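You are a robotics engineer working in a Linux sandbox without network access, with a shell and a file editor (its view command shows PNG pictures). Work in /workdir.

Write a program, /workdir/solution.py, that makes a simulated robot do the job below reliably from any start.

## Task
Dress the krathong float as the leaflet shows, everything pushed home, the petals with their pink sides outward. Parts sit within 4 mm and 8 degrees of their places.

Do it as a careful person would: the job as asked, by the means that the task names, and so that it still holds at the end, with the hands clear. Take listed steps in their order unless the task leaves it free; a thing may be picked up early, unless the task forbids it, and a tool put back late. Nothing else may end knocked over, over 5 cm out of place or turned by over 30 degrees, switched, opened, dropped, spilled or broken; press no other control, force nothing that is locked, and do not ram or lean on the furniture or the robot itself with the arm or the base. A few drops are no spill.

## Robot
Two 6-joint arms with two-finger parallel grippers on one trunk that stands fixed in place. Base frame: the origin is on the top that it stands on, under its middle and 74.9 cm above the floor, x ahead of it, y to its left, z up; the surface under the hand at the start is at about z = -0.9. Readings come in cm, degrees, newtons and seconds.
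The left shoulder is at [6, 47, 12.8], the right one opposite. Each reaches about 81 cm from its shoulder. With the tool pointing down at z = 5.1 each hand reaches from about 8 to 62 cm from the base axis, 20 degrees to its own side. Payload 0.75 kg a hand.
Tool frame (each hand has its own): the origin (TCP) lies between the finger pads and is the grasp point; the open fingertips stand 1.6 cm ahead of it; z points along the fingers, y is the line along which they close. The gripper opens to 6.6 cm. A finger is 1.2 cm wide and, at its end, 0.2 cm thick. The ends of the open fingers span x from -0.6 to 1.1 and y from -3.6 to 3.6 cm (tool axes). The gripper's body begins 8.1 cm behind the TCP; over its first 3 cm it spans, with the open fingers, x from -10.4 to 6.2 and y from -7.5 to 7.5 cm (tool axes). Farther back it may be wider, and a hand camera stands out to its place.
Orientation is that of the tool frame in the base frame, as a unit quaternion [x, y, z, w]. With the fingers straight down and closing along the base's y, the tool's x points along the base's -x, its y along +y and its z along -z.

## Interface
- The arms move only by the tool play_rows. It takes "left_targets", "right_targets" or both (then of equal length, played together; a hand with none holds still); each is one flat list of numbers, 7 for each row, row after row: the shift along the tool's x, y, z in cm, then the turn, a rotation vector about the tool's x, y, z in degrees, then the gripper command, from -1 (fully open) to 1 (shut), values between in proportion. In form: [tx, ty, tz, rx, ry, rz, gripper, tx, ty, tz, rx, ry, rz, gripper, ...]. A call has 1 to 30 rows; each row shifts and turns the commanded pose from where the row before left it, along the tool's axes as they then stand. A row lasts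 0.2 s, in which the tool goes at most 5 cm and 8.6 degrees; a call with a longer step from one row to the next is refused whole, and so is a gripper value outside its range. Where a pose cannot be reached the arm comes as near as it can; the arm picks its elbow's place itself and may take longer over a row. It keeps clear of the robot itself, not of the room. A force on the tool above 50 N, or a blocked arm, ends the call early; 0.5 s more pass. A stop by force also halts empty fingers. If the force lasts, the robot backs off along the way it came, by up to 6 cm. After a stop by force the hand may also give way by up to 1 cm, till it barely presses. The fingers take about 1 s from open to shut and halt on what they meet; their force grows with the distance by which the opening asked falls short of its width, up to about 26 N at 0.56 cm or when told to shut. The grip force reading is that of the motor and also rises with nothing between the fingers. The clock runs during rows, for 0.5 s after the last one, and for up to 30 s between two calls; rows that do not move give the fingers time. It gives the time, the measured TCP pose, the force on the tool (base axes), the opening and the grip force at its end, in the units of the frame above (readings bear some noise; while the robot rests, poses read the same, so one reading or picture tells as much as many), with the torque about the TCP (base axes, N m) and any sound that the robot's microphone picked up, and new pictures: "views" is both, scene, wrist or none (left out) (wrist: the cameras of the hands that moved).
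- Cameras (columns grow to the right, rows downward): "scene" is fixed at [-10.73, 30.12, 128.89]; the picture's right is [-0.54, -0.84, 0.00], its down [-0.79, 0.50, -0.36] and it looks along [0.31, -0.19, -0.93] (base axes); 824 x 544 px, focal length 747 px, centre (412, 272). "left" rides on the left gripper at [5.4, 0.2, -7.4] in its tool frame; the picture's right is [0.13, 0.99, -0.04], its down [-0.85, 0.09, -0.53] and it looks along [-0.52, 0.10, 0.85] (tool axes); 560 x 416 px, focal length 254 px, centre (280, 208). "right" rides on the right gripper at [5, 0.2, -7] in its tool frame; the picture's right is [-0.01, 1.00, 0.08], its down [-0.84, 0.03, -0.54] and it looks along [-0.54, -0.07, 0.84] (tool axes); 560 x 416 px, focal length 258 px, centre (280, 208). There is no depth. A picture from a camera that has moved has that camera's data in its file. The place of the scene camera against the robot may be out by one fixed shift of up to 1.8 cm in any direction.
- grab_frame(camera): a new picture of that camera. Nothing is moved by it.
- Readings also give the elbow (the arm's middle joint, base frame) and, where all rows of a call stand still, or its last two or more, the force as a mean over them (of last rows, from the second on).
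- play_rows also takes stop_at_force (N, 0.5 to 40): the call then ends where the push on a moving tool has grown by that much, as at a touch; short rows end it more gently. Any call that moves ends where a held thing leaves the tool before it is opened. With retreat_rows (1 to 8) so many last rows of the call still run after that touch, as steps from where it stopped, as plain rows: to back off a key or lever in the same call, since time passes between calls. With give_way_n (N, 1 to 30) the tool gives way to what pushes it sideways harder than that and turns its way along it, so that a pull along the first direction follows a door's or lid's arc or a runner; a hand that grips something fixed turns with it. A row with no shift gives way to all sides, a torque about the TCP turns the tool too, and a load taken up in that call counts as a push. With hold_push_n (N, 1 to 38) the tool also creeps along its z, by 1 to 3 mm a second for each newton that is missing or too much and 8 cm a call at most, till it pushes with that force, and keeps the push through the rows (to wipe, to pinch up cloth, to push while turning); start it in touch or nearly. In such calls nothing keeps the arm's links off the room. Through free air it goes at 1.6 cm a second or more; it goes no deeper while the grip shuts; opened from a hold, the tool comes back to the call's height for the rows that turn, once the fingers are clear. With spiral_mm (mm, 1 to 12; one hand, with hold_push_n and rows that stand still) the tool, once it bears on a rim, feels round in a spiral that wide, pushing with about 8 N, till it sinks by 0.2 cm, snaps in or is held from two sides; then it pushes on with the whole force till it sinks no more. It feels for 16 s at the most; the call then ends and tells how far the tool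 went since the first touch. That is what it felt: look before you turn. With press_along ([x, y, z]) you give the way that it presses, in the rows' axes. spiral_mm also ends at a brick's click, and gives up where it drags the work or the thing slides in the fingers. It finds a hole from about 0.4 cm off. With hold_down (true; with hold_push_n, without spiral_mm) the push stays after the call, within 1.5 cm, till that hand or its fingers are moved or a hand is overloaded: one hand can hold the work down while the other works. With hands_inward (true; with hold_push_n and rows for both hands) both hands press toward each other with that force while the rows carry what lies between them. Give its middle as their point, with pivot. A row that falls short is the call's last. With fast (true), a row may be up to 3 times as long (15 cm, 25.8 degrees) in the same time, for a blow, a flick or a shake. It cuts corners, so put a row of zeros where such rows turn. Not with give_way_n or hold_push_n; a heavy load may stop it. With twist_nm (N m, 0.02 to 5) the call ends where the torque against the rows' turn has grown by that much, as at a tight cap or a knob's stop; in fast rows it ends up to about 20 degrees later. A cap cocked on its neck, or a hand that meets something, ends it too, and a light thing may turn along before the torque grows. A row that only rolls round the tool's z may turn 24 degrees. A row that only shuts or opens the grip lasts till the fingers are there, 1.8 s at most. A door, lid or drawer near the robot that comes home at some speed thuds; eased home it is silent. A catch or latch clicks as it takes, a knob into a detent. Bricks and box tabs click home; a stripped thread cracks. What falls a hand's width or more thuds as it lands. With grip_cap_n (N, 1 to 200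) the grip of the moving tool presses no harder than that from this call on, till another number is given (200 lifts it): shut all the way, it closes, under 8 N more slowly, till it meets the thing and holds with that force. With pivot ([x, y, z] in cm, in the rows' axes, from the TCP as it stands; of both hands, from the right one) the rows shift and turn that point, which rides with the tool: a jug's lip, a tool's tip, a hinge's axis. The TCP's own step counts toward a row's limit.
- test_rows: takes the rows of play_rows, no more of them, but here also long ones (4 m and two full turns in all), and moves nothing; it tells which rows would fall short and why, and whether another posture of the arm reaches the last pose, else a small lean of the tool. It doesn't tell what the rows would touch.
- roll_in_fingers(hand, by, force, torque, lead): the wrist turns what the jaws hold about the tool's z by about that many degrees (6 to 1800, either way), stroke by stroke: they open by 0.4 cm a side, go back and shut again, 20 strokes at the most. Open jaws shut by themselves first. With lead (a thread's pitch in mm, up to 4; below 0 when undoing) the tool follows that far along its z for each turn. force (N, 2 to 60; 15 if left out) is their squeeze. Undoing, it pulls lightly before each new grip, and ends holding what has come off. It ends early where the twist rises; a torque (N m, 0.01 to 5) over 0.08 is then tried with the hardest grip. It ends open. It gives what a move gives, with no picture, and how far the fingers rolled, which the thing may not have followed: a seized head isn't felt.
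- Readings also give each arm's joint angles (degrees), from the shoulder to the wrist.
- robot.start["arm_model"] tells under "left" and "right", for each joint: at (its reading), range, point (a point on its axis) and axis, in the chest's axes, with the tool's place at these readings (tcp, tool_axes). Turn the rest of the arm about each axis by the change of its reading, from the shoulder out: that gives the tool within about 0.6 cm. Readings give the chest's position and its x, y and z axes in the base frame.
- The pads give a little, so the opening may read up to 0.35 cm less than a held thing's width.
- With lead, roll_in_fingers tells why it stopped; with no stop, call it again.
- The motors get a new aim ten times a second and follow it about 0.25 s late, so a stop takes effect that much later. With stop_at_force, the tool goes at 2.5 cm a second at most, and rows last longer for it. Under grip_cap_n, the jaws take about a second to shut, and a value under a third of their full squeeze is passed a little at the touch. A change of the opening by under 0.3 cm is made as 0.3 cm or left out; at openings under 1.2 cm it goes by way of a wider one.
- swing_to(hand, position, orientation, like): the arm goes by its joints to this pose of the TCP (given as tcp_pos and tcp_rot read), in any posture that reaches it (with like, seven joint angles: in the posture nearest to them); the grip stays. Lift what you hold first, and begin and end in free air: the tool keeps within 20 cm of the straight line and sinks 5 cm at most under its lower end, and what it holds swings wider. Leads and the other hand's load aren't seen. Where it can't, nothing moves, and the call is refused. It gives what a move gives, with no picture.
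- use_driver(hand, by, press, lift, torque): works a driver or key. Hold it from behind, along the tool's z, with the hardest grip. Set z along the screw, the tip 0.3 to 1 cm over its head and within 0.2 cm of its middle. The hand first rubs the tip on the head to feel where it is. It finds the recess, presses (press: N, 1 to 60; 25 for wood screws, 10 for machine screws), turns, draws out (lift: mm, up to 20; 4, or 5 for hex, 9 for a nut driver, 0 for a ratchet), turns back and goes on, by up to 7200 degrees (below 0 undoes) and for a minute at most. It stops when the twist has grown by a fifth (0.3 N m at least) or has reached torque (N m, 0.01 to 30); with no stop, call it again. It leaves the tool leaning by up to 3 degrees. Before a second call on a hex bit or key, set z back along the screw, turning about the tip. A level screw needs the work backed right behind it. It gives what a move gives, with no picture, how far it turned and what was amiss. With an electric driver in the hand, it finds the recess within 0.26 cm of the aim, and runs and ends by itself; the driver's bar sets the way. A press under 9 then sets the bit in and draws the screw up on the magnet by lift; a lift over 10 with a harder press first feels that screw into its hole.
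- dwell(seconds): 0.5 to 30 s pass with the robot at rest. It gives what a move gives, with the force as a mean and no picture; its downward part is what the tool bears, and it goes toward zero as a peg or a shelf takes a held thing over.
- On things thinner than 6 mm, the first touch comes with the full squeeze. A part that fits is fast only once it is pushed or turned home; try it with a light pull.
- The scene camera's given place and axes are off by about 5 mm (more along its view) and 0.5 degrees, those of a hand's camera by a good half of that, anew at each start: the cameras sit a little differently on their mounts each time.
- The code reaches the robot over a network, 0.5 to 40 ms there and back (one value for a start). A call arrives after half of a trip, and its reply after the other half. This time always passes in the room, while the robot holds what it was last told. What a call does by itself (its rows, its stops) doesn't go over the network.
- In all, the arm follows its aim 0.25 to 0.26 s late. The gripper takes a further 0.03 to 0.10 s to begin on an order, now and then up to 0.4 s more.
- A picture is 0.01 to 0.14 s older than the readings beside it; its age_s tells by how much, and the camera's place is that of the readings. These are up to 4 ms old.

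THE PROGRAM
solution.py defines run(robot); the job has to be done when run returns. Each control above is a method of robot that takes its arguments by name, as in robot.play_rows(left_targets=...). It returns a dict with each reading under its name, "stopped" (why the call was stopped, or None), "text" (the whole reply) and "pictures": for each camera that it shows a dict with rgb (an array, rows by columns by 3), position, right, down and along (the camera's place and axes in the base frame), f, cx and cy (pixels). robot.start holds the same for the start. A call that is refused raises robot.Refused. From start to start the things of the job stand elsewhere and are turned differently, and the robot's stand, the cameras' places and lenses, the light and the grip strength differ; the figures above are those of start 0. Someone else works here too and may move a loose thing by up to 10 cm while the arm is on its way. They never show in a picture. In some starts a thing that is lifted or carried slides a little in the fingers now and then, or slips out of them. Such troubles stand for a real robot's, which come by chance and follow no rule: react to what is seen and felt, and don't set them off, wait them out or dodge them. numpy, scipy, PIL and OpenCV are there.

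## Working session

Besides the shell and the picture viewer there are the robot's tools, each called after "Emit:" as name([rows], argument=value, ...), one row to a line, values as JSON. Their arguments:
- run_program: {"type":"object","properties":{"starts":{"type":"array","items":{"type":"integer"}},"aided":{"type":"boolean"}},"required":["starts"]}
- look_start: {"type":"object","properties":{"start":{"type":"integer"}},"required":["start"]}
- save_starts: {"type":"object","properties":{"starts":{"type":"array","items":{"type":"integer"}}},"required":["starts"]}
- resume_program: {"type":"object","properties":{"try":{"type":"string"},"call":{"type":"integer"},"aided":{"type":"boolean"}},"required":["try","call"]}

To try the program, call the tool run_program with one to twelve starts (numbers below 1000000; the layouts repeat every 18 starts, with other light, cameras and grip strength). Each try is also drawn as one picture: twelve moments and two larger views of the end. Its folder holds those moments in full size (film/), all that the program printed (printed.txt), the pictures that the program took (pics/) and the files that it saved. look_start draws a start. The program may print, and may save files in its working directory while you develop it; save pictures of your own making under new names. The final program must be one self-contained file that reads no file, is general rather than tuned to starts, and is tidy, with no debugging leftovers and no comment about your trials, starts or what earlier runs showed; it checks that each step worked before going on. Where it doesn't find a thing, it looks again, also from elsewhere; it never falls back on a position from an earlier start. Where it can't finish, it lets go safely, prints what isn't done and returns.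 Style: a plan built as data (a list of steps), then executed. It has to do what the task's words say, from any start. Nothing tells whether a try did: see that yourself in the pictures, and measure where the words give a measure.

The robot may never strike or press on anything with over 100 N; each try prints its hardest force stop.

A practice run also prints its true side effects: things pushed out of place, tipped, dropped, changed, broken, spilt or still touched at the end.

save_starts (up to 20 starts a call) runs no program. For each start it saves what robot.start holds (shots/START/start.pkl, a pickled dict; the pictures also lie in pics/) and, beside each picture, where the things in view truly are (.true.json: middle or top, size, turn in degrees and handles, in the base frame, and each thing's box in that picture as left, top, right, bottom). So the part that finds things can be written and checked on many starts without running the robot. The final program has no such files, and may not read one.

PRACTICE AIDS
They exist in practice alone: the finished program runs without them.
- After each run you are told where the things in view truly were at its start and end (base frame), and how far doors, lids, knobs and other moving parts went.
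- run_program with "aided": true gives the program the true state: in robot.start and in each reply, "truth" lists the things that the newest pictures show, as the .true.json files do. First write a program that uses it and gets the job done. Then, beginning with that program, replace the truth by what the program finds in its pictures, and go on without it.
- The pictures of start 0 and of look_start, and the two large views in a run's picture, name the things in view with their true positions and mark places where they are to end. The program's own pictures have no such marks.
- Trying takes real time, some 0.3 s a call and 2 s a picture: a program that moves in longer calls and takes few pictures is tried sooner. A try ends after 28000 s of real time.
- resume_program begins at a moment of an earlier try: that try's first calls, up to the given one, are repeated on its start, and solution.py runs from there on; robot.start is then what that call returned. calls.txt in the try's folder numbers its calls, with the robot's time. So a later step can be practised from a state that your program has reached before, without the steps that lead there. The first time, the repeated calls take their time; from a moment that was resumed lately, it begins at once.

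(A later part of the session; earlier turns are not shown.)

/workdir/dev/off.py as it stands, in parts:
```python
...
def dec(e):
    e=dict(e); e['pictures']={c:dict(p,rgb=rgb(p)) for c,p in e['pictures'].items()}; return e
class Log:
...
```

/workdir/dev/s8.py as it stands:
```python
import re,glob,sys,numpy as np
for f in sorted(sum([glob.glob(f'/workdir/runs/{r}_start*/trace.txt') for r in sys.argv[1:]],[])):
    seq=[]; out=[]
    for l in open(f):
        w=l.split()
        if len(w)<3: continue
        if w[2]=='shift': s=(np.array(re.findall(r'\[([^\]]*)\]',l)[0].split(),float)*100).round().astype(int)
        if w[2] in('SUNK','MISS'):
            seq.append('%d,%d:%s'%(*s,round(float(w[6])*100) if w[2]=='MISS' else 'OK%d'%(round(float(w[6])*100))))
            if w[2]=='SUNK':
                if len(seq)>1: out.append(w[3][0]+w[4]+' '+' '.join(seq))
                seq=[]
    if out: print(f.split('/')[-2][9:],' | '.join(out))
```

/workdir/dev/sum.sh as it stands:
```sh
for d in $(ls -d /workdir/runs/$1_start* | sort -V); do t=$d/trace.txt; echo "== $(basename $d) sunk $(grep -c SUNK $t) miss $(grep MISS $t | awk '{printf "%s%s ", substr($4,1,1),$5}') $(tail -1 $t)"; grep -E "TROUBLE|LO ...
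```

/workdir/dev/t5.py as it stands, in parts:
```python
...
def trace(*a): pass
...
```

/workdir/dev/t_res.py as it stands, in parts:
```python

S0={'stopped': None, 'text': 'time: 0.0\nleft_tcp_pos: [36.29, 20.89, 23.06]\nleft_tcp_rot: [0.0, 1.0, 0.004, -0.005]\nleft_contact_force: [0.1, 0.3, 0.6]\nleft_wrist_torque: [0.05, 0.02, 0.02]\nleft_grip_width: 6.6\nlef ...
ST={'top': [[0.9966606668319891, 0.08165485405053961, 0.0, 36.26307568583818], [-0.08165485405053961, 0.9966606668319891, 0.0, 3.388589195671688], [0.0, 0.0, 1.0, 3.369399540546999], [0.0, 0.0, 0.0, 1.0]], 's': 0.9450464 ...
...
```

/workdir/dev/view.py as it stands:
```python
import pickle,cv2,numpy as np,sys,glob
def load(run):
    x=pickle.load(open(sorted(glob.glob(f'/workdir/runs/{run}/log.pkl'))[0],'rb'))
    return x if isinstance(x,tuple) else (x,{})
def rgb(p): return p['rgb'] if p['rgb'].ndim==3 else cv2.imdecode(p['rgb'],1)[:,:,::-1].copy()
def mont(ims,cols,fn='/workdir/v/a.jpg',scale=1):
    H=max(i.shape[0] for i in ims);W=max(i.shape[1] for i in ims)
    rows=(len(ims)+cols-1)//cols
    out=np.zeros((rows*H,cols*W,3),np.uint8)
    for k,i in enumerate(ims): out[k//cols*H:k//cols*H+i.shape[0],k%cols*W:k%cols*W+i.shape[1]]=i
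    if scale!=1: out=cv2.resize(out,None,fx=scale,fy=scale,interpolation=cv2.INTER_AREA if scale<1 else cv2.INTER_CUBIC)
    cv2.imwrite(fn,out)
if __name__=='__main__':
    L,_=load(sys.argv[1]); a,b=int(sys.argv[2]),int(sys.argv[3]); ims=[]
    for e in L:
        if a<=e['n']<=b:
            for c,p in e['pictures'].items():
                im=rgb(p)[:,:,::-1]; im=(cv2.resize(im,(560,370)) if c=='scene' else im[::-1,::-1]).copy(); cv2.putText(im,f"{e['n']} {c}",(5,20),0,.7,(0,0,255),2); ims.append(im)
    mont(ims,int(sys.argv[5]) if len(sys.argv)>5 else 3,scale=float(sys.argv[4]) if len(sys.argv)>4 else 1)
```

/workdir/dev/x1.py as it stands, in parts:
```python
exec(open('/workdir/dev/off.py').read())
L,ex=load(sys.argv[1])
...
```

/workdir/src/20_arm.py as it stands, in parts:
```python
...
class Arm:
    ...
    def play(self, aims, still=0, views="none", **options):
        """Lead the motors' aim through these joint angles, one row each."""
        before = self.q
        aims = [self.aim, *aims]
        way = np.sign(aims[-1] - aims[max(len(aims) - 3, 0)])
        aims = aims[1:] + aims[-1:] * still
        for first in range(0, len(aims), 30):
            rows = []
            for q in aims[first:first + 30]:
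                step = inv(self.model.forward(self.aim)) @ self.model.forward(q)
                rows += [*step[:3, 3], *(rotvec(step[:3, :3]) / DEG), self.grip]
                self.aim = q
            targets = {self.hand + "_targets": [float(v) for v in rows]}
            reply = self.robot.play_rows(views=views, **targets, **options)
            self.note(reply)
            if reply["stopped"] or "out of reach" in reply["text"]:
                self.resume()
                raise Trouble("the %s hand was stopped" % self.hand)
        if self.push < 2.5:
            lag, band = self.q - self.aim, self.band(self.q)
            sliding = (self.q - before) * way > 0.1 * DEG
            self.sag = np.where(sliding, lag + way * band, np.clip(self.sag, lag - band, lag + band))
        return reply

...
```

```bash
cd /workdir; bash dev/sum.sh 036; python dev/s8.py 036; grep -n "stage petal\|SUNK\|MISS\|LOST\|STOP\|NOTE" runs/036_start15/trace.txt | cut -c1-330
```

```text
== 036_start15 sunk 14 miss p8 p5  1078 1671 END 2451.8 98.63
905 1394 TROUBLE the float is not where it was
941 1457 TROUBLE there is no way to set every marigold
974 1513 TROUBLE there is no way to set every marigold
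1008 1570 TROUBLE there is no way to set every marigold
1041 1626 TROUBLE there is no way to set every marigold
== 036_start3015 sunk 9 miss m12 p5 p2 p3 p3 p3 p3 p2 p2  1041 1614 END 2129.86 91.36
685 1092 TROUBLE the petal won't go home
790 1285 TROUBLE the petal gave way
933 1465 TROUBLE the petal gave way
1018 1582 TROUBLE the petal gave way
== 036_start20411 sunk 19 miss  1071 1581 END 2375.98 71.48
== 036_start66150 sunk 19 miss p4 p4  1108 1649 END 2411.3 77.52
== 036_start143287 sunk 19 miss  1086 1630 END 2496.61 71.58
== 036_start298764 sunk 19 miss p5 p7 p1 i14 i15  1219 1787 END 2526.48 85.98
== 036_start334921 sunk 19 miss p7  1055 1566 END 2436.53 71.45
== 036_start407733 sunk 21 miss  1225 1750 END 2636.25 77.96
== 036_start589106 sunk 19 miss  1031 1563 END 2105.06 72.13
== 036_start713580 sunk 20 miss  1174 1737 END 2501.52 77.6
== 036_start801467 sunk 19 miss  1144 1635 END 2368.91 73.45
== 036_start876543 sunk 21 miss m9 m13  1206 1744 END 2650.04 77.11
15 p8 0,0:-2 0,0:OK179
298764 p5 0,0:-18 5,0:OK187 | p7 0,0:-8 5,0:OK186 | p1 5,0:-6 0,0:OK193 | i14 0,0:-10 5,0:OK205 | i15 5,0:-8 5,0:OK200
3015 m12 0,0:-29 10,0:OK169 | p5 0,0:81 0,0:OK174
334921 p7 0,0:-33 15,0:OK177
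66150 p4 0,0:-1 0,0:1 -5,0:OK189
876543 m9 0,0:20 -15,0:OK201 | m13 -15,0:12 -10,0:OK197
69:108 296 stage petal 35.07 [('l', None, 5, 7.3, 27), ('r', None, 6, 7.2, 36), ('r', 6, 1, 7.2, 36), ('r', 5, 6, 7.3, 19), ('l', None, 5, 7.3, 27), ('r', 5, 7, 7.3, 19), ('l', None, 5, 7.3, 27), ('l', None, 2, 7.2, 36), ('r', 5, 8, 7.3, 14), ('l', None, 5, 7.3, 27), ('l', None, 4, 7.3, 19), ('l', None, 3, 7.3, 14)]
101:143 357 SUNK marigold 9 0 1.87
142:189 414 SUNK marigold 13 0 1.92
183:236 472 SUNK marigold 12 0 1.78
225:283 525 SUNK marigold 11 0 1.92
261:323 575 SUNK marigold 10 0 1.87
307:379 655 SUNK petal 5 0 1.83
355:440 744 SUNK petal 6 0 1.88
394:486 812 SUNK petal 1 0 1.79
437:533 868 SUNK petal 6 0 1.78
475:579 932 SUNK petal 5 0 1.81
513:624 999 SUNK petal 7 0 1.74
576:709 1118 SUNK petal 5 1 1.85
627:774 1199 SUNK petal 2 0 1.81
665:821 1271 MISS petal 8 0 -0.02
690:850 1304 SUNK petal 8 1 1.79
722:890 1366 MISS petal 5 0 0.42
```

View /workdir/runs/036_start15/film.png

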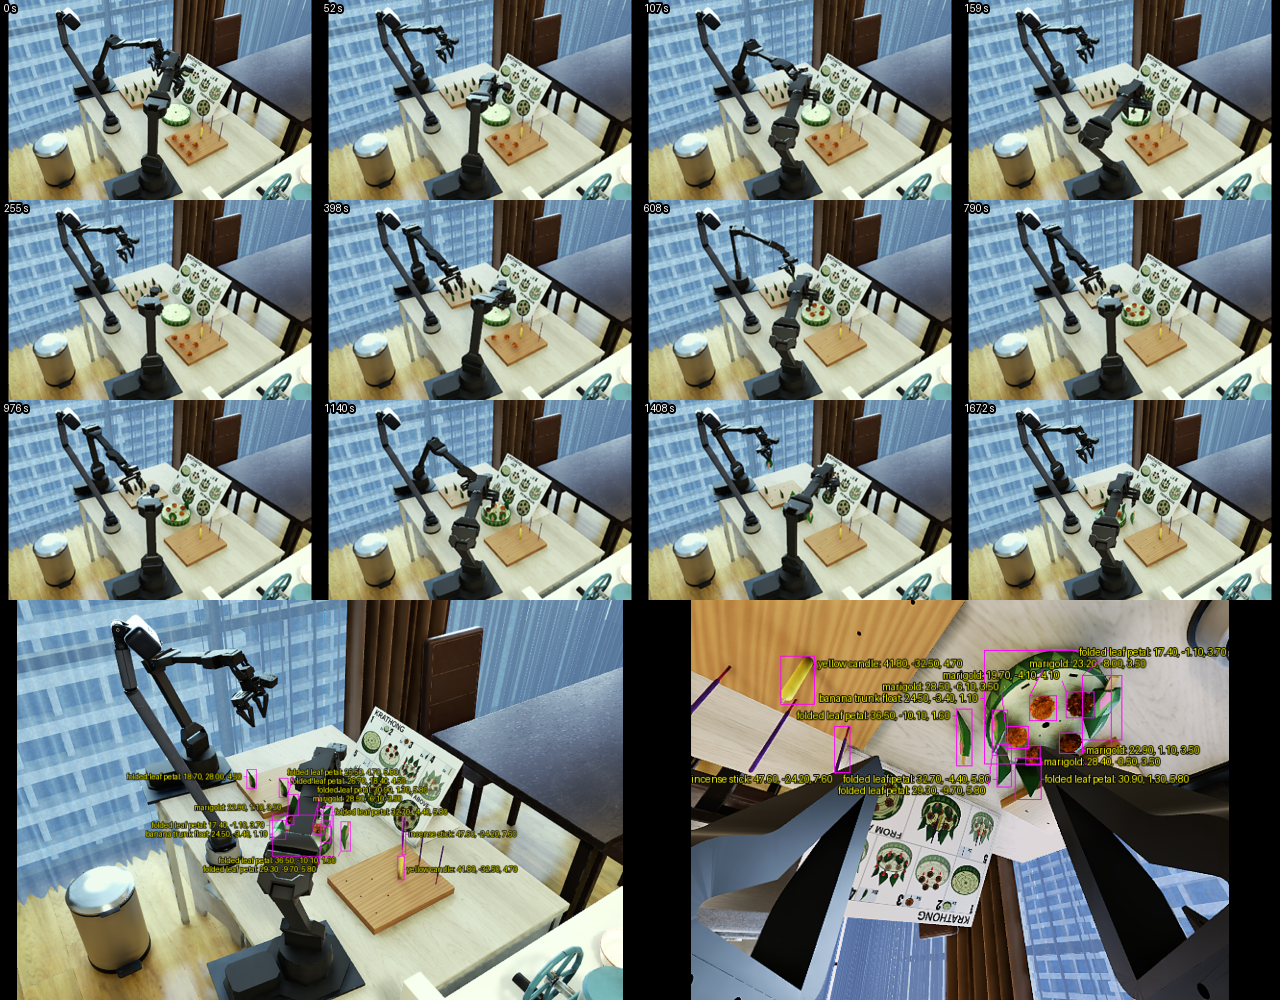

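```bash
cd /workdir && sed -n 698,770p runs/036_start15/trace.txt | cut -c1-170; sed -n 125,193p src/40_room.py; python - <<'E'
exec(open('/workdir/dev/off.py').read())
lg=Log('036_start15'); ims=[]
for e in lg.L[880:912]:
    h='left' if 'left_targets' in e['kw'] or e['kw'].get('hand')=='left' else 'right'
    if e['n']>889: print(e['n'],h,len(e['kw'].get(h+'_targets',[]))//7,e[h+'_tcp_pos'],e[h+'_contact_force'],e['time'])
    for c,p in e['pictures'].items():
        im=rgb(p)[::-1,::-1,::-1].copy(); cv2.putText(im,f"{e['n']} {c}",(5,20),0,.7,(0,0,255),2); ims.append(im)
mont(ims[:6],3)
E
```

```text
860 1322 creep -0.49 [-0.07  0.03  0.52] [1.1 1.4 6.1] 2.61
861 1322 creep -0.52 [ 0.   -0.06  0.02] [1.7 0.9 5.5] 2.61
862 1324 grip 0.78
863 1324 creep 0.65 [-0.2   0.15  0.  ] [ 2.1 -3.1 -3.6] 0.78
864 1325 creep 0.65 [-0.5   0.36  0.15] [  2.   -4.1 -10.4] 0.74
865 1326 creep 0.65 [-0.24  0.31  0.68] [-1.  -0.6 -8.5] 0.74
866 1327 creep 0.65 [-0.09  0.25  1.17] [ -0.2   2.1 -10. ] 0.74
867 1327 creep 0.65 [ 0.18 -0.14  2.03] [ 1.1 -0.7 -7.9] 0.74
868 1328 creep 0.65 [ 0.01 -0.13  2.73] [ 1.1 -1.3 -6.8] 0.74
868 1328 STEP gauge
876 1347 gauge petal [ 3.   -0.76  6.57] [-0.04  0.28  0.01] [-3.21 -2.14  5.38] [0.48 0.68] 0.74 1
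876 1347 STEP insert
881 1360 hover [ 0.05  0.09 -0.01] [0.43 0.68] 0.74
881 1360 register [ 0  5 14 16] [ 0.04  0.36  0.26 -0.02  0.   -0.11] 0.19
881 1360 shift [0. 0.]
882 1361 creep -0.61 [ 0.02 -0.1   2.27] [ 1.6 -3.4  3.7] 0.74
883 1361 creep -0.64 [0.01 0.09 1.43] [ 1.8 -4.9  4.7] 0.74
884 1362 creep -0.54 [ 0.05 -0.05  1.11] [ 0.6 -1.8  3.3] 0.74
885 1363 creep -0.38 [-0.04  0.04  0.78] [ 1.2 -3.8  3.7] 0.74
886 1364 creep -0.43 [0.02 0.01 0.28] [ 0.7 -3.5  3.7] 0.74
887 1364 creep -0.35 [ 0.    0.04 -0.09] [ 0.7 -3.   3.3] 0.74
888 1365 creep -0.35 [ 0.08 -0.03 -0.3 ] [ 2.4 -2.3  6.1] 0.74
889 1366 creep -0.15 [ 0.09 -0.02 -0.36] [ 3.3 -2.9  6.8] 0.74
890 1366 creep -0.15 [ 0.16 -0.05 -0.42] [ 3.4 -4.  11.1] 0.74
890 1366 MISS petal 5 0 0.42
891 1367 creep 0.57 [ 0.03 -0.   -0.03] [0.2 0.8 5.3] 0.74
892 1368 creep 0.19 [-0.24  0.11 -0.03] [-4.3  8.3 -0.5] 0.74
893 1369 creep 0.65 [-0.17  0.36  0.  ] [-7.2 14.5 -5.1] 0.74
894 1369 creep 0.65 [-0.08  0.19  0.48] [-7.7 15.2 -5.3] 0.74
895 1370 creep 0.65 [0.05 0.04 1.26] [-6.4 15.2 -6.3] 0.74
901 1383 gauge petal [ 2.98 -0.9   6.63] [-0.05 -0.19  0.06] [ 3.67 -1.22 -3.48] [0.47 0.65] 0.74 1
905 1394 hover [ 0.14  0.13 -0.01] [0.5  0.66] 0.74
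905 1394 TROUBLE the float is not where it was
905 1394 STEP wake
907 1396 STEP inspect_float
913 1414 locate [30.41  2.35  2.96] 37.0 4.51 0.4
913 1414 seated candle 0 False [-0.13 -0.14 -0.15] 4.79 0.24
913 1414 seated petal 1 True [-0.02  0.09 -0.09] 4.04 0.75
913 1414 seated petal 2 True [-0.08  0.18  0.11] 2.2 0.73
913 1414 seated petal 3 False [-0.54  0.51  0.38] 5.41 0.26
913 1414 seated petal 4 False [0.19 0.13 0.15] 1.7 0.14
913 1414 seated petal 5 False [-0.22 -0.37 -0.07] 10.23 0.18
913 1414 seated petal 6 True [-0.16  0.02  0.02] 4.29 0.14
913 1414 seated petal 7 True [ 0.28 -0.15  0.26] 2.98 0.49
913 1414 seated petal 8 True [ 0.04  0.07 -0.05] 2.65 0.64
913 1414 seated marigold 9 True [ 0.08  0.06 -0.07] 0.77 0.63
913 1414 seated marigold 10 True [0.06 0.11 0.01] 1.0 0.6
913 1414 seated marigold 11 True [0.07 0.02 0.04] 0.89 0.21
913 1414 seated marigold 12 True [-0.2   0.21  0.39] 3.54 0.67
913 1414 seated marigold 13 True [0.01 0.02 0.09] 0.59 0.58
913 1414 seated incense 14 False [ 0.23  0.03 -0.07] 6.75 0.2
913 1414 seated incense 15 False [0.1  0.01 0.09] 3.48 0.22
913 1414 seated incense 16 False [-0.18 -0.07 -0.04] 2.62 0.17
913 1414 STEP choose_stations
913 1414 station left 1.93 [17.41  8.35  8.25]
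913 1414 station right 1.63 [17.41 -3.65 11.25]
913 1414 STEP draw_float
917 1426 creep -0.61 [0.06 0.01 3.65] [0.5 2.7 4.2] 2.96
918 1427 creep -0.61 [0.05 0.02 3.05] [0.9 2.1 3.9] 2.96
919 1427 creep -0.61 [0.04 0.01 2.43] [1.9 1.7 3.7] 2.96
920 1428 creep -0.61 [ 0.03 -0.    1.77] [0.6 2.5 4.3] 2.96
921 1429 creep -0.59 [ 0.01 -0.04  1.2 ] [1.3 1.5 3.5] 2.96
922 1429 creep -0.6 [0.06 0.02 0.59] [1.3 1.4 3.7] 2.96
923 1430 creep -0.59 [ 0.03 -0.01  0.17] [ 1.2  1.7 11.8] 2.96
923 1430 laid right 12 0 0 [ 0.03 -0.01  0.17] [ 1.2  1.7 11.8]
926 1436 creep 0.65 [-0.04 -0.12 -0.  ] [-0.3 -0.6 -1.1] 2.96
927 1437 creep 0.65 [-0.17 -0.32  0.1 ] [-0.8 -1.6 -5.3] 2.96
928 1438 creep 0.65 [-0.08 -0.17  0.52] [ 0.6  1.8 -3.9] 2.96
929 1438 creep 0.65 [-0.01 -0.07  0.93] [ 0.  -1.1 -5.5] 2.96
930 1439 creep 0.65 [0.03 0.06 1.77] [ 2.9  4.  -3.9] 2.96
931 1440 creep 0.65 [-0.03 -0.06  2.3 ] [ 1.4  0.  -5.1] 2.96
932 1441 creep 0.65 [-0.01 -0.01  2.94] [ 0.2 -0.2 -5.4] 2.96
933 1441 creep 0.65 [-0.02 -0.04  3.61] [ 0.2  1.1 -5.7] 2.96
    def room_to_partner(self, q):
        return room_between(self.body(self.arm, q), self.partner)

    def rooms(self, q):
        return np.array([self.room_to_things(q), self.room_to_partner(q)])

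    def clear(self, path, need):
        return all(np.all(self.rooms(path[i]) > need) for i in sorted(range(len(path)), key=lambda i: i % 4))

    def sweep(self, a, b):
        """Postures from one to the other, all joints turning evenly."""
        count = int(np.abs((b - a) * [1, 1, 1, 0.6, 0.6, 0.35]).max() / (2 * DEG)) + 1
        return list(np.linspace(a, b, count + 1)[1:])

    def ways_up(self, q, need):
        """Straight ways from a posture into free air, shortest first."""
        T, here = self.chain.forward(q), self.rooms(q)
        ways = [[q]] if here.min() > need else []
        inward = unit((self.chain.shoulder - T[:3, 3]) * [1, 1, 0])
        for direction in (UP, UP + 0.7 * inward, -T[:3, 2], UP + (0, 3 * self.arm.side, 0)):
            path = [q]
            for way in range(3, 22, 3):
                more = self.chain.line(path[-1], pose(unit(direction) * way) @ T)
                if more is None or not self.clear(more, np.minimum(0.6 * here, here).clip(max=need) - 0.05):
                    break
                path = path + more
                if self.clear(path[-1:], need):
                    ways.append(path)
            if len(ways) > 3:
                break
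        return ways

    def way(self, goal):
        """The legs of a clear way from where the arm stands to a posture, or None."""
        def length(postures):
            return np.linalg.norm(np.diff(postures, axis=0) * [1, 1, 1, 0.5, 0.5, 0.2], axis=1).sum()

        rng = np.random.default_rng(0)
        for need in (2.0, 1.0):
            pairs = sorted(itertools.product(self.ways_up(self.arm.q, need), self.ways_up(goal, need)),
                           key=lambda pair: length(pair[0] + pair[1][::-1]))
            choices = [(out, [], back) for out, back in pairs]
            detours = [(out, [(out[-1] + back[-1]) / 2 + rng.normal([0, -15, 0, 0, 0, 0], 14) * DEG], back)
                       for out, back in itertools.islice(itertools.cycle(pairs), 150)]
            detours = [d for d in detours if self.chain.inverse(self.chain.forward(d[1][0]), d[1][0]) is not None]
            for out, via, back in choices + sorted(detours, key=lambda d: length(d[0] + d[1] + d[2][::-1])):
                stops = [out[-1], *via, back[-1]]
                across = [self.sweep(a, b) for a, b in zip(stops, stops[1:])]
                if all(self.clear(leg, need) for leg in across):
                    return [out[1:], *across, back[-2::-1]]
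        return None


def room_between(body, other):
    (_, hand, forearm), (_, other_hand, other_forearm) = body, other
    return min(cdist(hand, other_hand).min() - 3, cdist(hand, other_forearm).min() - 6,
               cdist(forearm, other_hand).min() - 6, cdist(forearm, other_forearm).min() - 10)


def strain(chain, q):
    """How awkward a posture is."""
    stretch = chain.stretch(chain.forward(q))
    return ((max(stretch - 50, 0) / 8) ** 2 + (max(overhang(q) - 6, 0) / 6) ** 2
            + 0.15 * q[3] ** 2 + 0.03 * q[5] ** 2 + max(0.6 - q[4], q[4] - 1.7, 0))


def tightness(room):
    """The drawback of having so little room; inf where it isn't enough."""
    return 0.25 / min(room, 2.5) if room > 0.1 else np.inf
890 left 1 [32.05, -7.92, 10.24] [3.4, -4.0, 11.1] 1366.8
891 left 1 [32.07, -7.92, 10.21] [0.2, 0.8, 5.3] 1367.5
892 left 1 [31.88, -7.86, 10.18] [-4.3, 8.3, -0.5] 1368.3
893 left 1 [31.75, -7.62, 10.17] [-7.2, 14.5, -5.1] 1369.0
894 left 1 [31.83, -7.75, 10.65] [-7.7, 15.2, -5.3] 1369.7
895 left 1 [31.93, -7.9, 11.43] [-6.4, 15.2, -6.3] 1370.4
896 left 3 [31.91, -7.87, 13.61] [-1.5, 3.2, -8.8] 1371.7
897 left 20 [24.41, -1.83, 13.85] [2.6, -12.0, 0.4] 1376.3
898 left 3 [24.28, -1.44, 10.53] [1.2, -2.2, 6.9] 1377.4
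899 right 17 [21.57, -17.43, 15.93] [0.7, -1.0, 4.4] 1381.4
900 left 2 [24.3, -1.47, 10.52] [0.8, -2.4, 6.5] 1382.3
901 right 2 [21.58, -17.42, 15.9] [0.7, -0.2, 5.0] 1383.3
902 right 17 [22.28, -25.45, 27.62] [0.4, 1.6, -4.8] 1388.0
903 left 21 [31.39, -7.82, 14.92] [-7.7, 14.9, -4.0] 1392.8
904 left 2 [31.57, -8.02, 13.51] [0.9, -3.2, 4.4] 1393.8
905 left 2 [31.56, -8.02, 13.47] [0.2, -2.4, 4.2] 1394.7
906 left 0 [31.64, -7.98, 13.44] [-2.7, 5.0, -1.6] 1395.8
907 right 0 [22.4, -25.56, 27.68] [0.5, 1.0, -4.7] 1396.6
908 left 30 [23.53, 23.43, 28.77] [4.4, -6.3, 3.2] 1403.2
909 left 2 [22.52, 25.53, 28.6] [4.3, -6.7, 3.6] 1404.1
910 right 15 [36.13, -20.57, 26.49] [-6.9, -4.9, -5.0] 1407.8
911 right 2 [36.14, -20.55, 26.48] [-7.6, -4.9, -5.6] 1408.7
```

View /workdir/v/a.jpg

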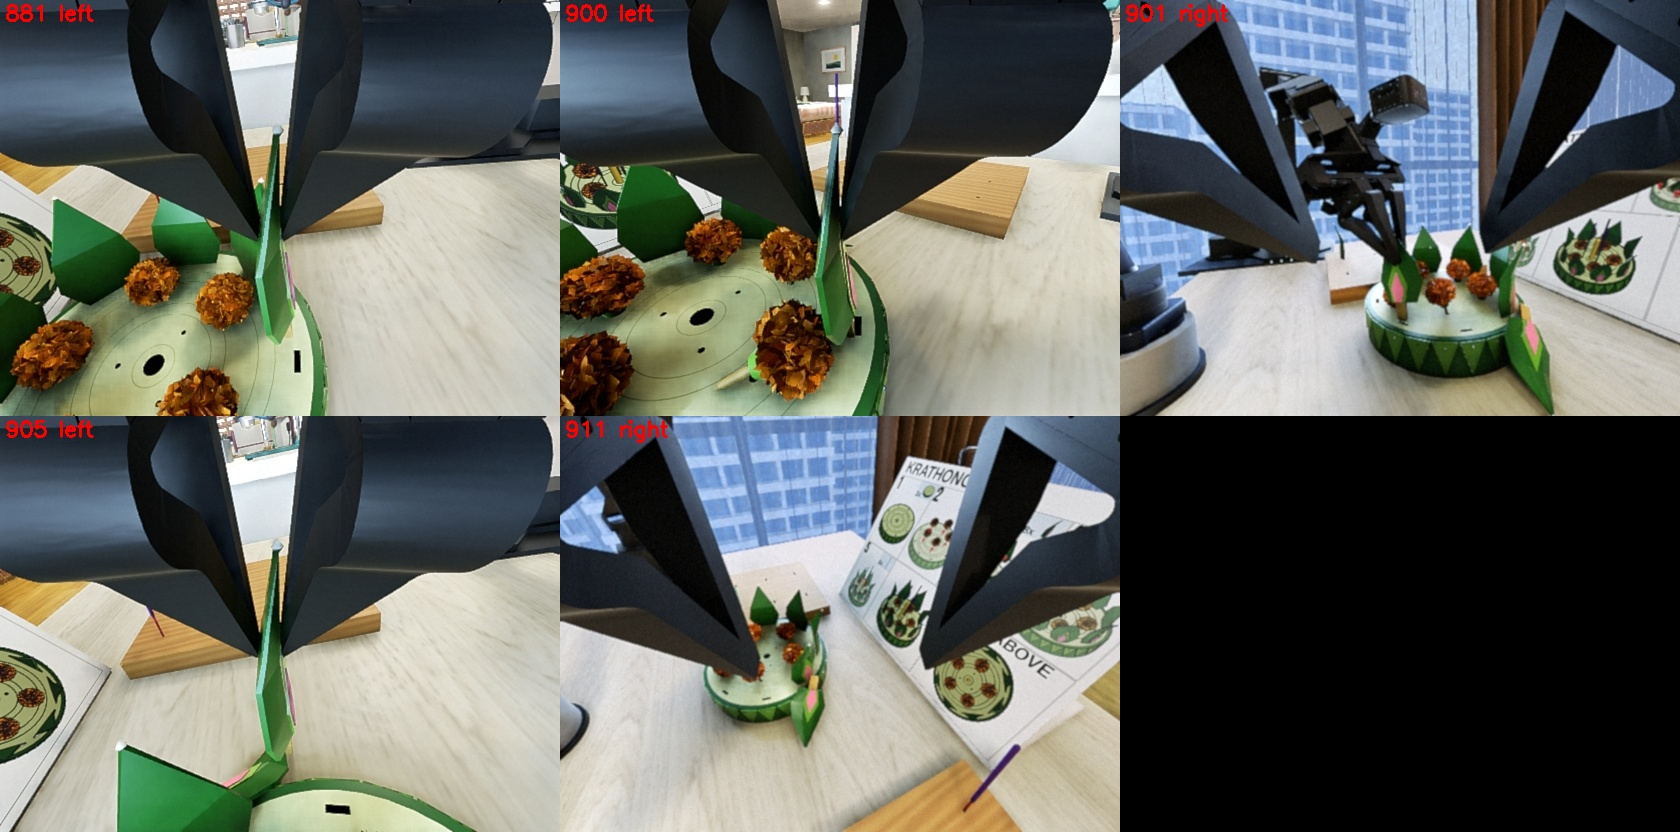

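```bash
cd /workdir && cat > dev/s13.py <<'E'
"""binding part way"""
import re,glob,sys,numpy as np
def vecs(l): return [np.array(v.split(),float) for v in re.findall(r'\[([^\]]*)\]',l)]
for f in sorted(sum([glob.glob(f'/workdir/runs/{r}_start*/trace.txt') for r in sys.argv[1:]],[])):
    L=open(f).read().splitlines(); seq=None
    for i,l in enumerate(L):
        w=l.split()
        if len(w)<4: continue
        if w[2]=='shift': seq=[]
        elif seq is not None and w[2]=='creep': v=vecs(l); seq.append((-v[0][2],v[1][2]))
        elif w[2] in('SUNK','MISS') and seq:
            if any(.27<d<1.35 and F>8.5 for d,F in seq): print(f.split('/')[-2],w[0],w[2],w[3][0]+w[4],' '.join('%.2f/%.0f'%s for s in seq if s[0]>-.15))
            seq=None
E
python dev/s13.py 017 018 023 026 032 033 036; grep -v creep runs/036_start3015/trace.txt | sed -n '/SUNK petal 4/,$p' | grep "gauge petal\|hover\|entered\|MISS\|SUNK\|TROUB" | cut -c1-150 | head -60
```

```text
017_start370 409 SUNK p5 -0.08/4 0.10/4 0.55/2 0.82/5 0.91/7 1.01/10 1.07/12 1.14/11 1.24/12 1.28/13 1.79/13 1.79/15 1.80/19
017_start372 874 MISS p3 0.08/4 0.40/5 0.52/7 0.60/14 0.67/13 0.69/14 0.73/19
017_start372 896 MISS p3 -0.06/4 0.29/5 0.45/9
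017_start372 946 SUNK p3 0.05/6 0.34/6 0.54/8 0.70/10 0.76/12 1.64/4 1.91/8 1.91/12
017_start374 1034 MISS i14 -0.07/3 0.15/6 0.75/9
018_start540 317 MISS m12 0.11/3 0.55/4 0.78/4 1.21/3 1.26/12
018_start545 1046 MISS i16 0.08/4 0.42/5 0.66/7 0.67/10
018_start548 960 SUNK p4 0.04/3 0.43/6 0.54/10 0.61/11 0.64/16 0.66/14 1.77/10 1.76/11 1.78/13 1.78/18
018_start551 525 SUNK p5 -0.00/4 0.23/6 0.43/5 0.63/6 0.77/8 1.13/10 1.52/8 1.70/10 1.89/13 1.93/17
018_start556 432 SUNK p5 0.03/4 0.09/8 0.52/5 0.64/8 0.71/11 0.80/13 0.87/11 1.89/9 1.90/11 1.90/14
018_start557 1048 MISS i16 0.04/-4 0.08/-1 0.43/2 0.51/3 0.99/4 1.14/6 1.14/9
023_start1020 659 SUNK p7 -0.08/5 0.30/5 0.68/4 0.99/4 1.19/6 1.33/9 1.44/11 1.60/13 1.62/21
023_start1041 633 SUNK p6 -0.03/4 0.39/4 0.68/6 0.74/11 0.78/14 1.66/4 1.83/8 1.85/15
023_start1053 586 SUNK p5 -0.04/4 -0.05/7 0.54/4 0.93/5 1.05/8 1.19/8 1.34/9 1.50/11 1.60/12 1.71/17
023_start1056 437 SUNK p7 0.05/4 0.37/5 0.52/7 0.74/10 0.93/12 1.74/5 1.88/8 1.89/14
033_start512750 228 MISS m12 0.18/3 0.63/2 0.99/2 1.09/4 1.15/10
033_start678921 993 MISS p3 0.15/1 0.13/5 0.56/4 0.65/9 0.74/15 0.76/13 0.78/17 0.83/17 0.85/22
036_start15 890 MISS p5 0.09/3 0.30/6 0.36/7 0.42/11
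036_start713580 938 SUNK p2 -0.12/2 0.04/-2 0.03/2 0.45/5 0.74/7 0.81/9 1.03/6 1.10/-0 1.13/10 1.61/5 1.78/6 1.83/3 1.89/11
542 855 SUNK petal 4 0 1.73
567 891 gauge petal [ 2.14 -0.37  6.64] [ 0.09  0.75 -0.24] [-8.48  1.87  5.2 ] [0.43 0.69] 0.77 2.5
572 902 hover [-0.01  0.03 -0.03] [0.35 0.67] 0.77
581 909 entered [ 0.5  -0.44  0.07] [  6.41   0.39 156.  ]
586 913 SUNK petal 5 0 1.73
612 956 gauge petal [2.1  0.55 6.68] [ 0.03 -0.47 -0.24] [ 4.74  0.44 -1.9 ] [0.47 0.73] 0.77 1
616 965 hover [-0.2  -0.29 -0.02] [0.51 0.72] 0.77
621 973 gauge petal [2.11 0.49 6.68] [ 0.01 -0.07 -0.  ] [ 0.61 -0.06  0.24] [0.44 0.73] 0.77 1
625 982 hover [-0.19 -0.25 -0.04] [0.51 0.71] 0.77
630 990 gauge petal [2.12 0.47 6.65] [ 0.01 -0.01 -0.03] [ 0.11  0.11 -0.23] [0.45 0.74] 0.77 1
634 998 hover [-0.22 -0.23 -0.02] [0.5  0.71] 0.77
639 1006 gauge petal [2.12 0.47 6.68] [0.01 0.   0.04] [ 0.21 -0.33 -0.1 ] [0.45 0.74] 0.77 1
643 1015 hover [-0.18 -0.23 -0.04] [0.52 0.72] 0.77
648 1023 gauge petal [2.11 0.44 6.68] [-0.01 -0.04 -0.  ] [ 0.17 -0.29 -0.15] [0.46 0.73] 0.77 1
652 1032 hover [-0.2  -0.2  -0.04] [0.52 0.72] 0.77
657 1040 gauge petal [2.11 0.49 6.68] [0.   0.05 0.  ] [-0.34  0.43  0.08] [0.48 0.73] 0.77 1
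662 1050 hover [-0.18 -0.24 -0.04] [0.51 0.69] 0.77
667 1058 gauge petal [2.11 0.49 6.69] [-0.   -0.    0.01] [-0.   -0.12  0.1 ] [0.48 0.74] 0.77 1
671 1067 hover [-0.19 -0.24 -0.04] [0.52 0.72] 0.77
676 1075 gauge petal [2.13 0.46 6.69] [ 0.03 -0.03  0.  ] [ 0.19  0.14 -0.18] [0.49 0.73] 0.77 1
680 1084 hover [-0.13 -0.19 -0.02] [0.51 0.72] 0.77
685 1092 gauge petal [2.1  0.42 6.66] [-0.03 -0.04 -0.03] [ 0.39 -0.31  0.15] [0.46 0.74] 0.77 1
685 1092 TROUBLE the petal won't go home
697 1132 gauge petal [2.1  0.45 6.67] [-0.01  0.03  0.01] [-0.15  0.01 -0.1 ] [0.41 0.74] 0.77 1
701 1141 hover [-0.17 -0.21 -0.02] [0.46 0.73] 0.77
706 1150 gauge petal [2.08 0.46 6.67] [-0.02  0.   -0.01] [-0.13  0.26  0.13] [0.45 0.74] 0.77 1
710 1158 hover [-0.19 -0.22 -0.02] [0.48 0.72] 0.77
715 1167 gauge petal [2.1  0.44 6.67] [ 0.02 -0.02  0.  ] [ 0.23  0.1  -0.12] [0.47 0.73] 0.77 1
719 1176 hover [-0.2  -0.2  -0.01] [0.47 0.71] 0.77
724 1185 gauge petal [2.09 0.45 6.67] [-0.02  0.02  0.  ] [-0.19 -0.09  0.18] [0.45 0.74] 0.77 1
728 1194 hover [-0.14 -0.2  -0.02] [0.48 0.73] 0.77
733 1203 gauge petal [2.09 0.46 6.7 ] [-0.    0.01  0.02] [-0.03  0.22 -0.03] [0.47 0.73] 0.77 1
737 1211 hover [-0.17 -0.22 -0.01] [0.48 0.72] 0.77
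742 1220 gauge petal [2.09 0.47 6.66] [ 0.    0.01 -0.04] [-0.21 -0.28 -0.08] [0.49 0.74] 0.77 1
746 1229 hover [-0.2  -0.24 -0.  ] [0.47 0.72] 0.77
751 1238 gauge petal [2.09 0.41 6.69] [ 0.   -0.07  0.04] [ 0.58 -0.63  0.01] [0.44 0.73] 0.77 1
755 1247 hover [-0.17 -0.17 -0.02] [0.48 0.71] 0.77
760 1256 gauge petal [1.9  0.25 6.69] [-0.19 -0.16 -0.01] [ 1.74 -1.98  0.71] [0.52 0.73] 0.77 2.5
764 1265 hover [ 0.02 -0.01 -0.01] [0.49 0.7 ] 0.77
774 1273 entered [-0.05 -0.33 -0.08] [  3.25   0.44 133.  ]
780 1277 MISS petal 2 7 2.61
790 1285 TROUBLE the petal gave way
804 1328 gauge petal [1.94 0.23 6.61] [ 0.03 -0.01 -0.07] [ 0.09  1.35 -0.14] [0.46 0.72] 0.77 1
808 1336 hover [-0.01 -0.    0.01] [0.52 0.71] 0.77
815 1342 MISS petal 3 0 -0.16
829 1357 gauge petal [1.94 0.25 6.64] [0.01 0.02 0.02] [-0.44 -0.12  0.2 ] [0.46 0.72] 0.77 1
833 1365 hover [-0.02 -0.01  0.01] [0.52 0.71] 0.77
846 1377 MISS petal 3 1 -0.18
858 1390 gauge petal [1.92 0.23 6.64] [-0.01 -0.01 -0.  ] [ 0.09 -0.54  0.13] [0.49 0.72] 0.77 1
862 1399 hover [-0.01  0.01  0.01] [0.51 0.71] 0.77
892 1424 MISS petal 3 2 -0.18
904 1438 gauge petal [1.93 0.24 6.66] [0.01 0.   0.02] [-0.11 -0.13  0.25] [0.48 0.73] 0.77 1
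908 1446 hover [-0. -0. -0.] [0.52 0.72] 0.77
918 1454 entered [-0.03 -0.28 -0.09] [  3.99   0.5  153.  ]
923 1458 MISS petal 3 3 2.57
933 1465 TROUBLE the petal gave way
946 1507 gauge petal [1.94 0.23 6.66] [ 0.02 -0.01  0.  ] [0.05 0.56 0.24] [0.48 0.72] 0.77 1
950 1516 hover [0.02 0.01 0.01] [0.44 0.72] 0.77
965 1529 MISS petal 2 0 -0.13
978 1544 gauge petal [1.91 0.24 6.66] [-0.04  0.   -0.  ] [-0.1  -0.52  0.16] [0.5  0.71] 0.77 1
```

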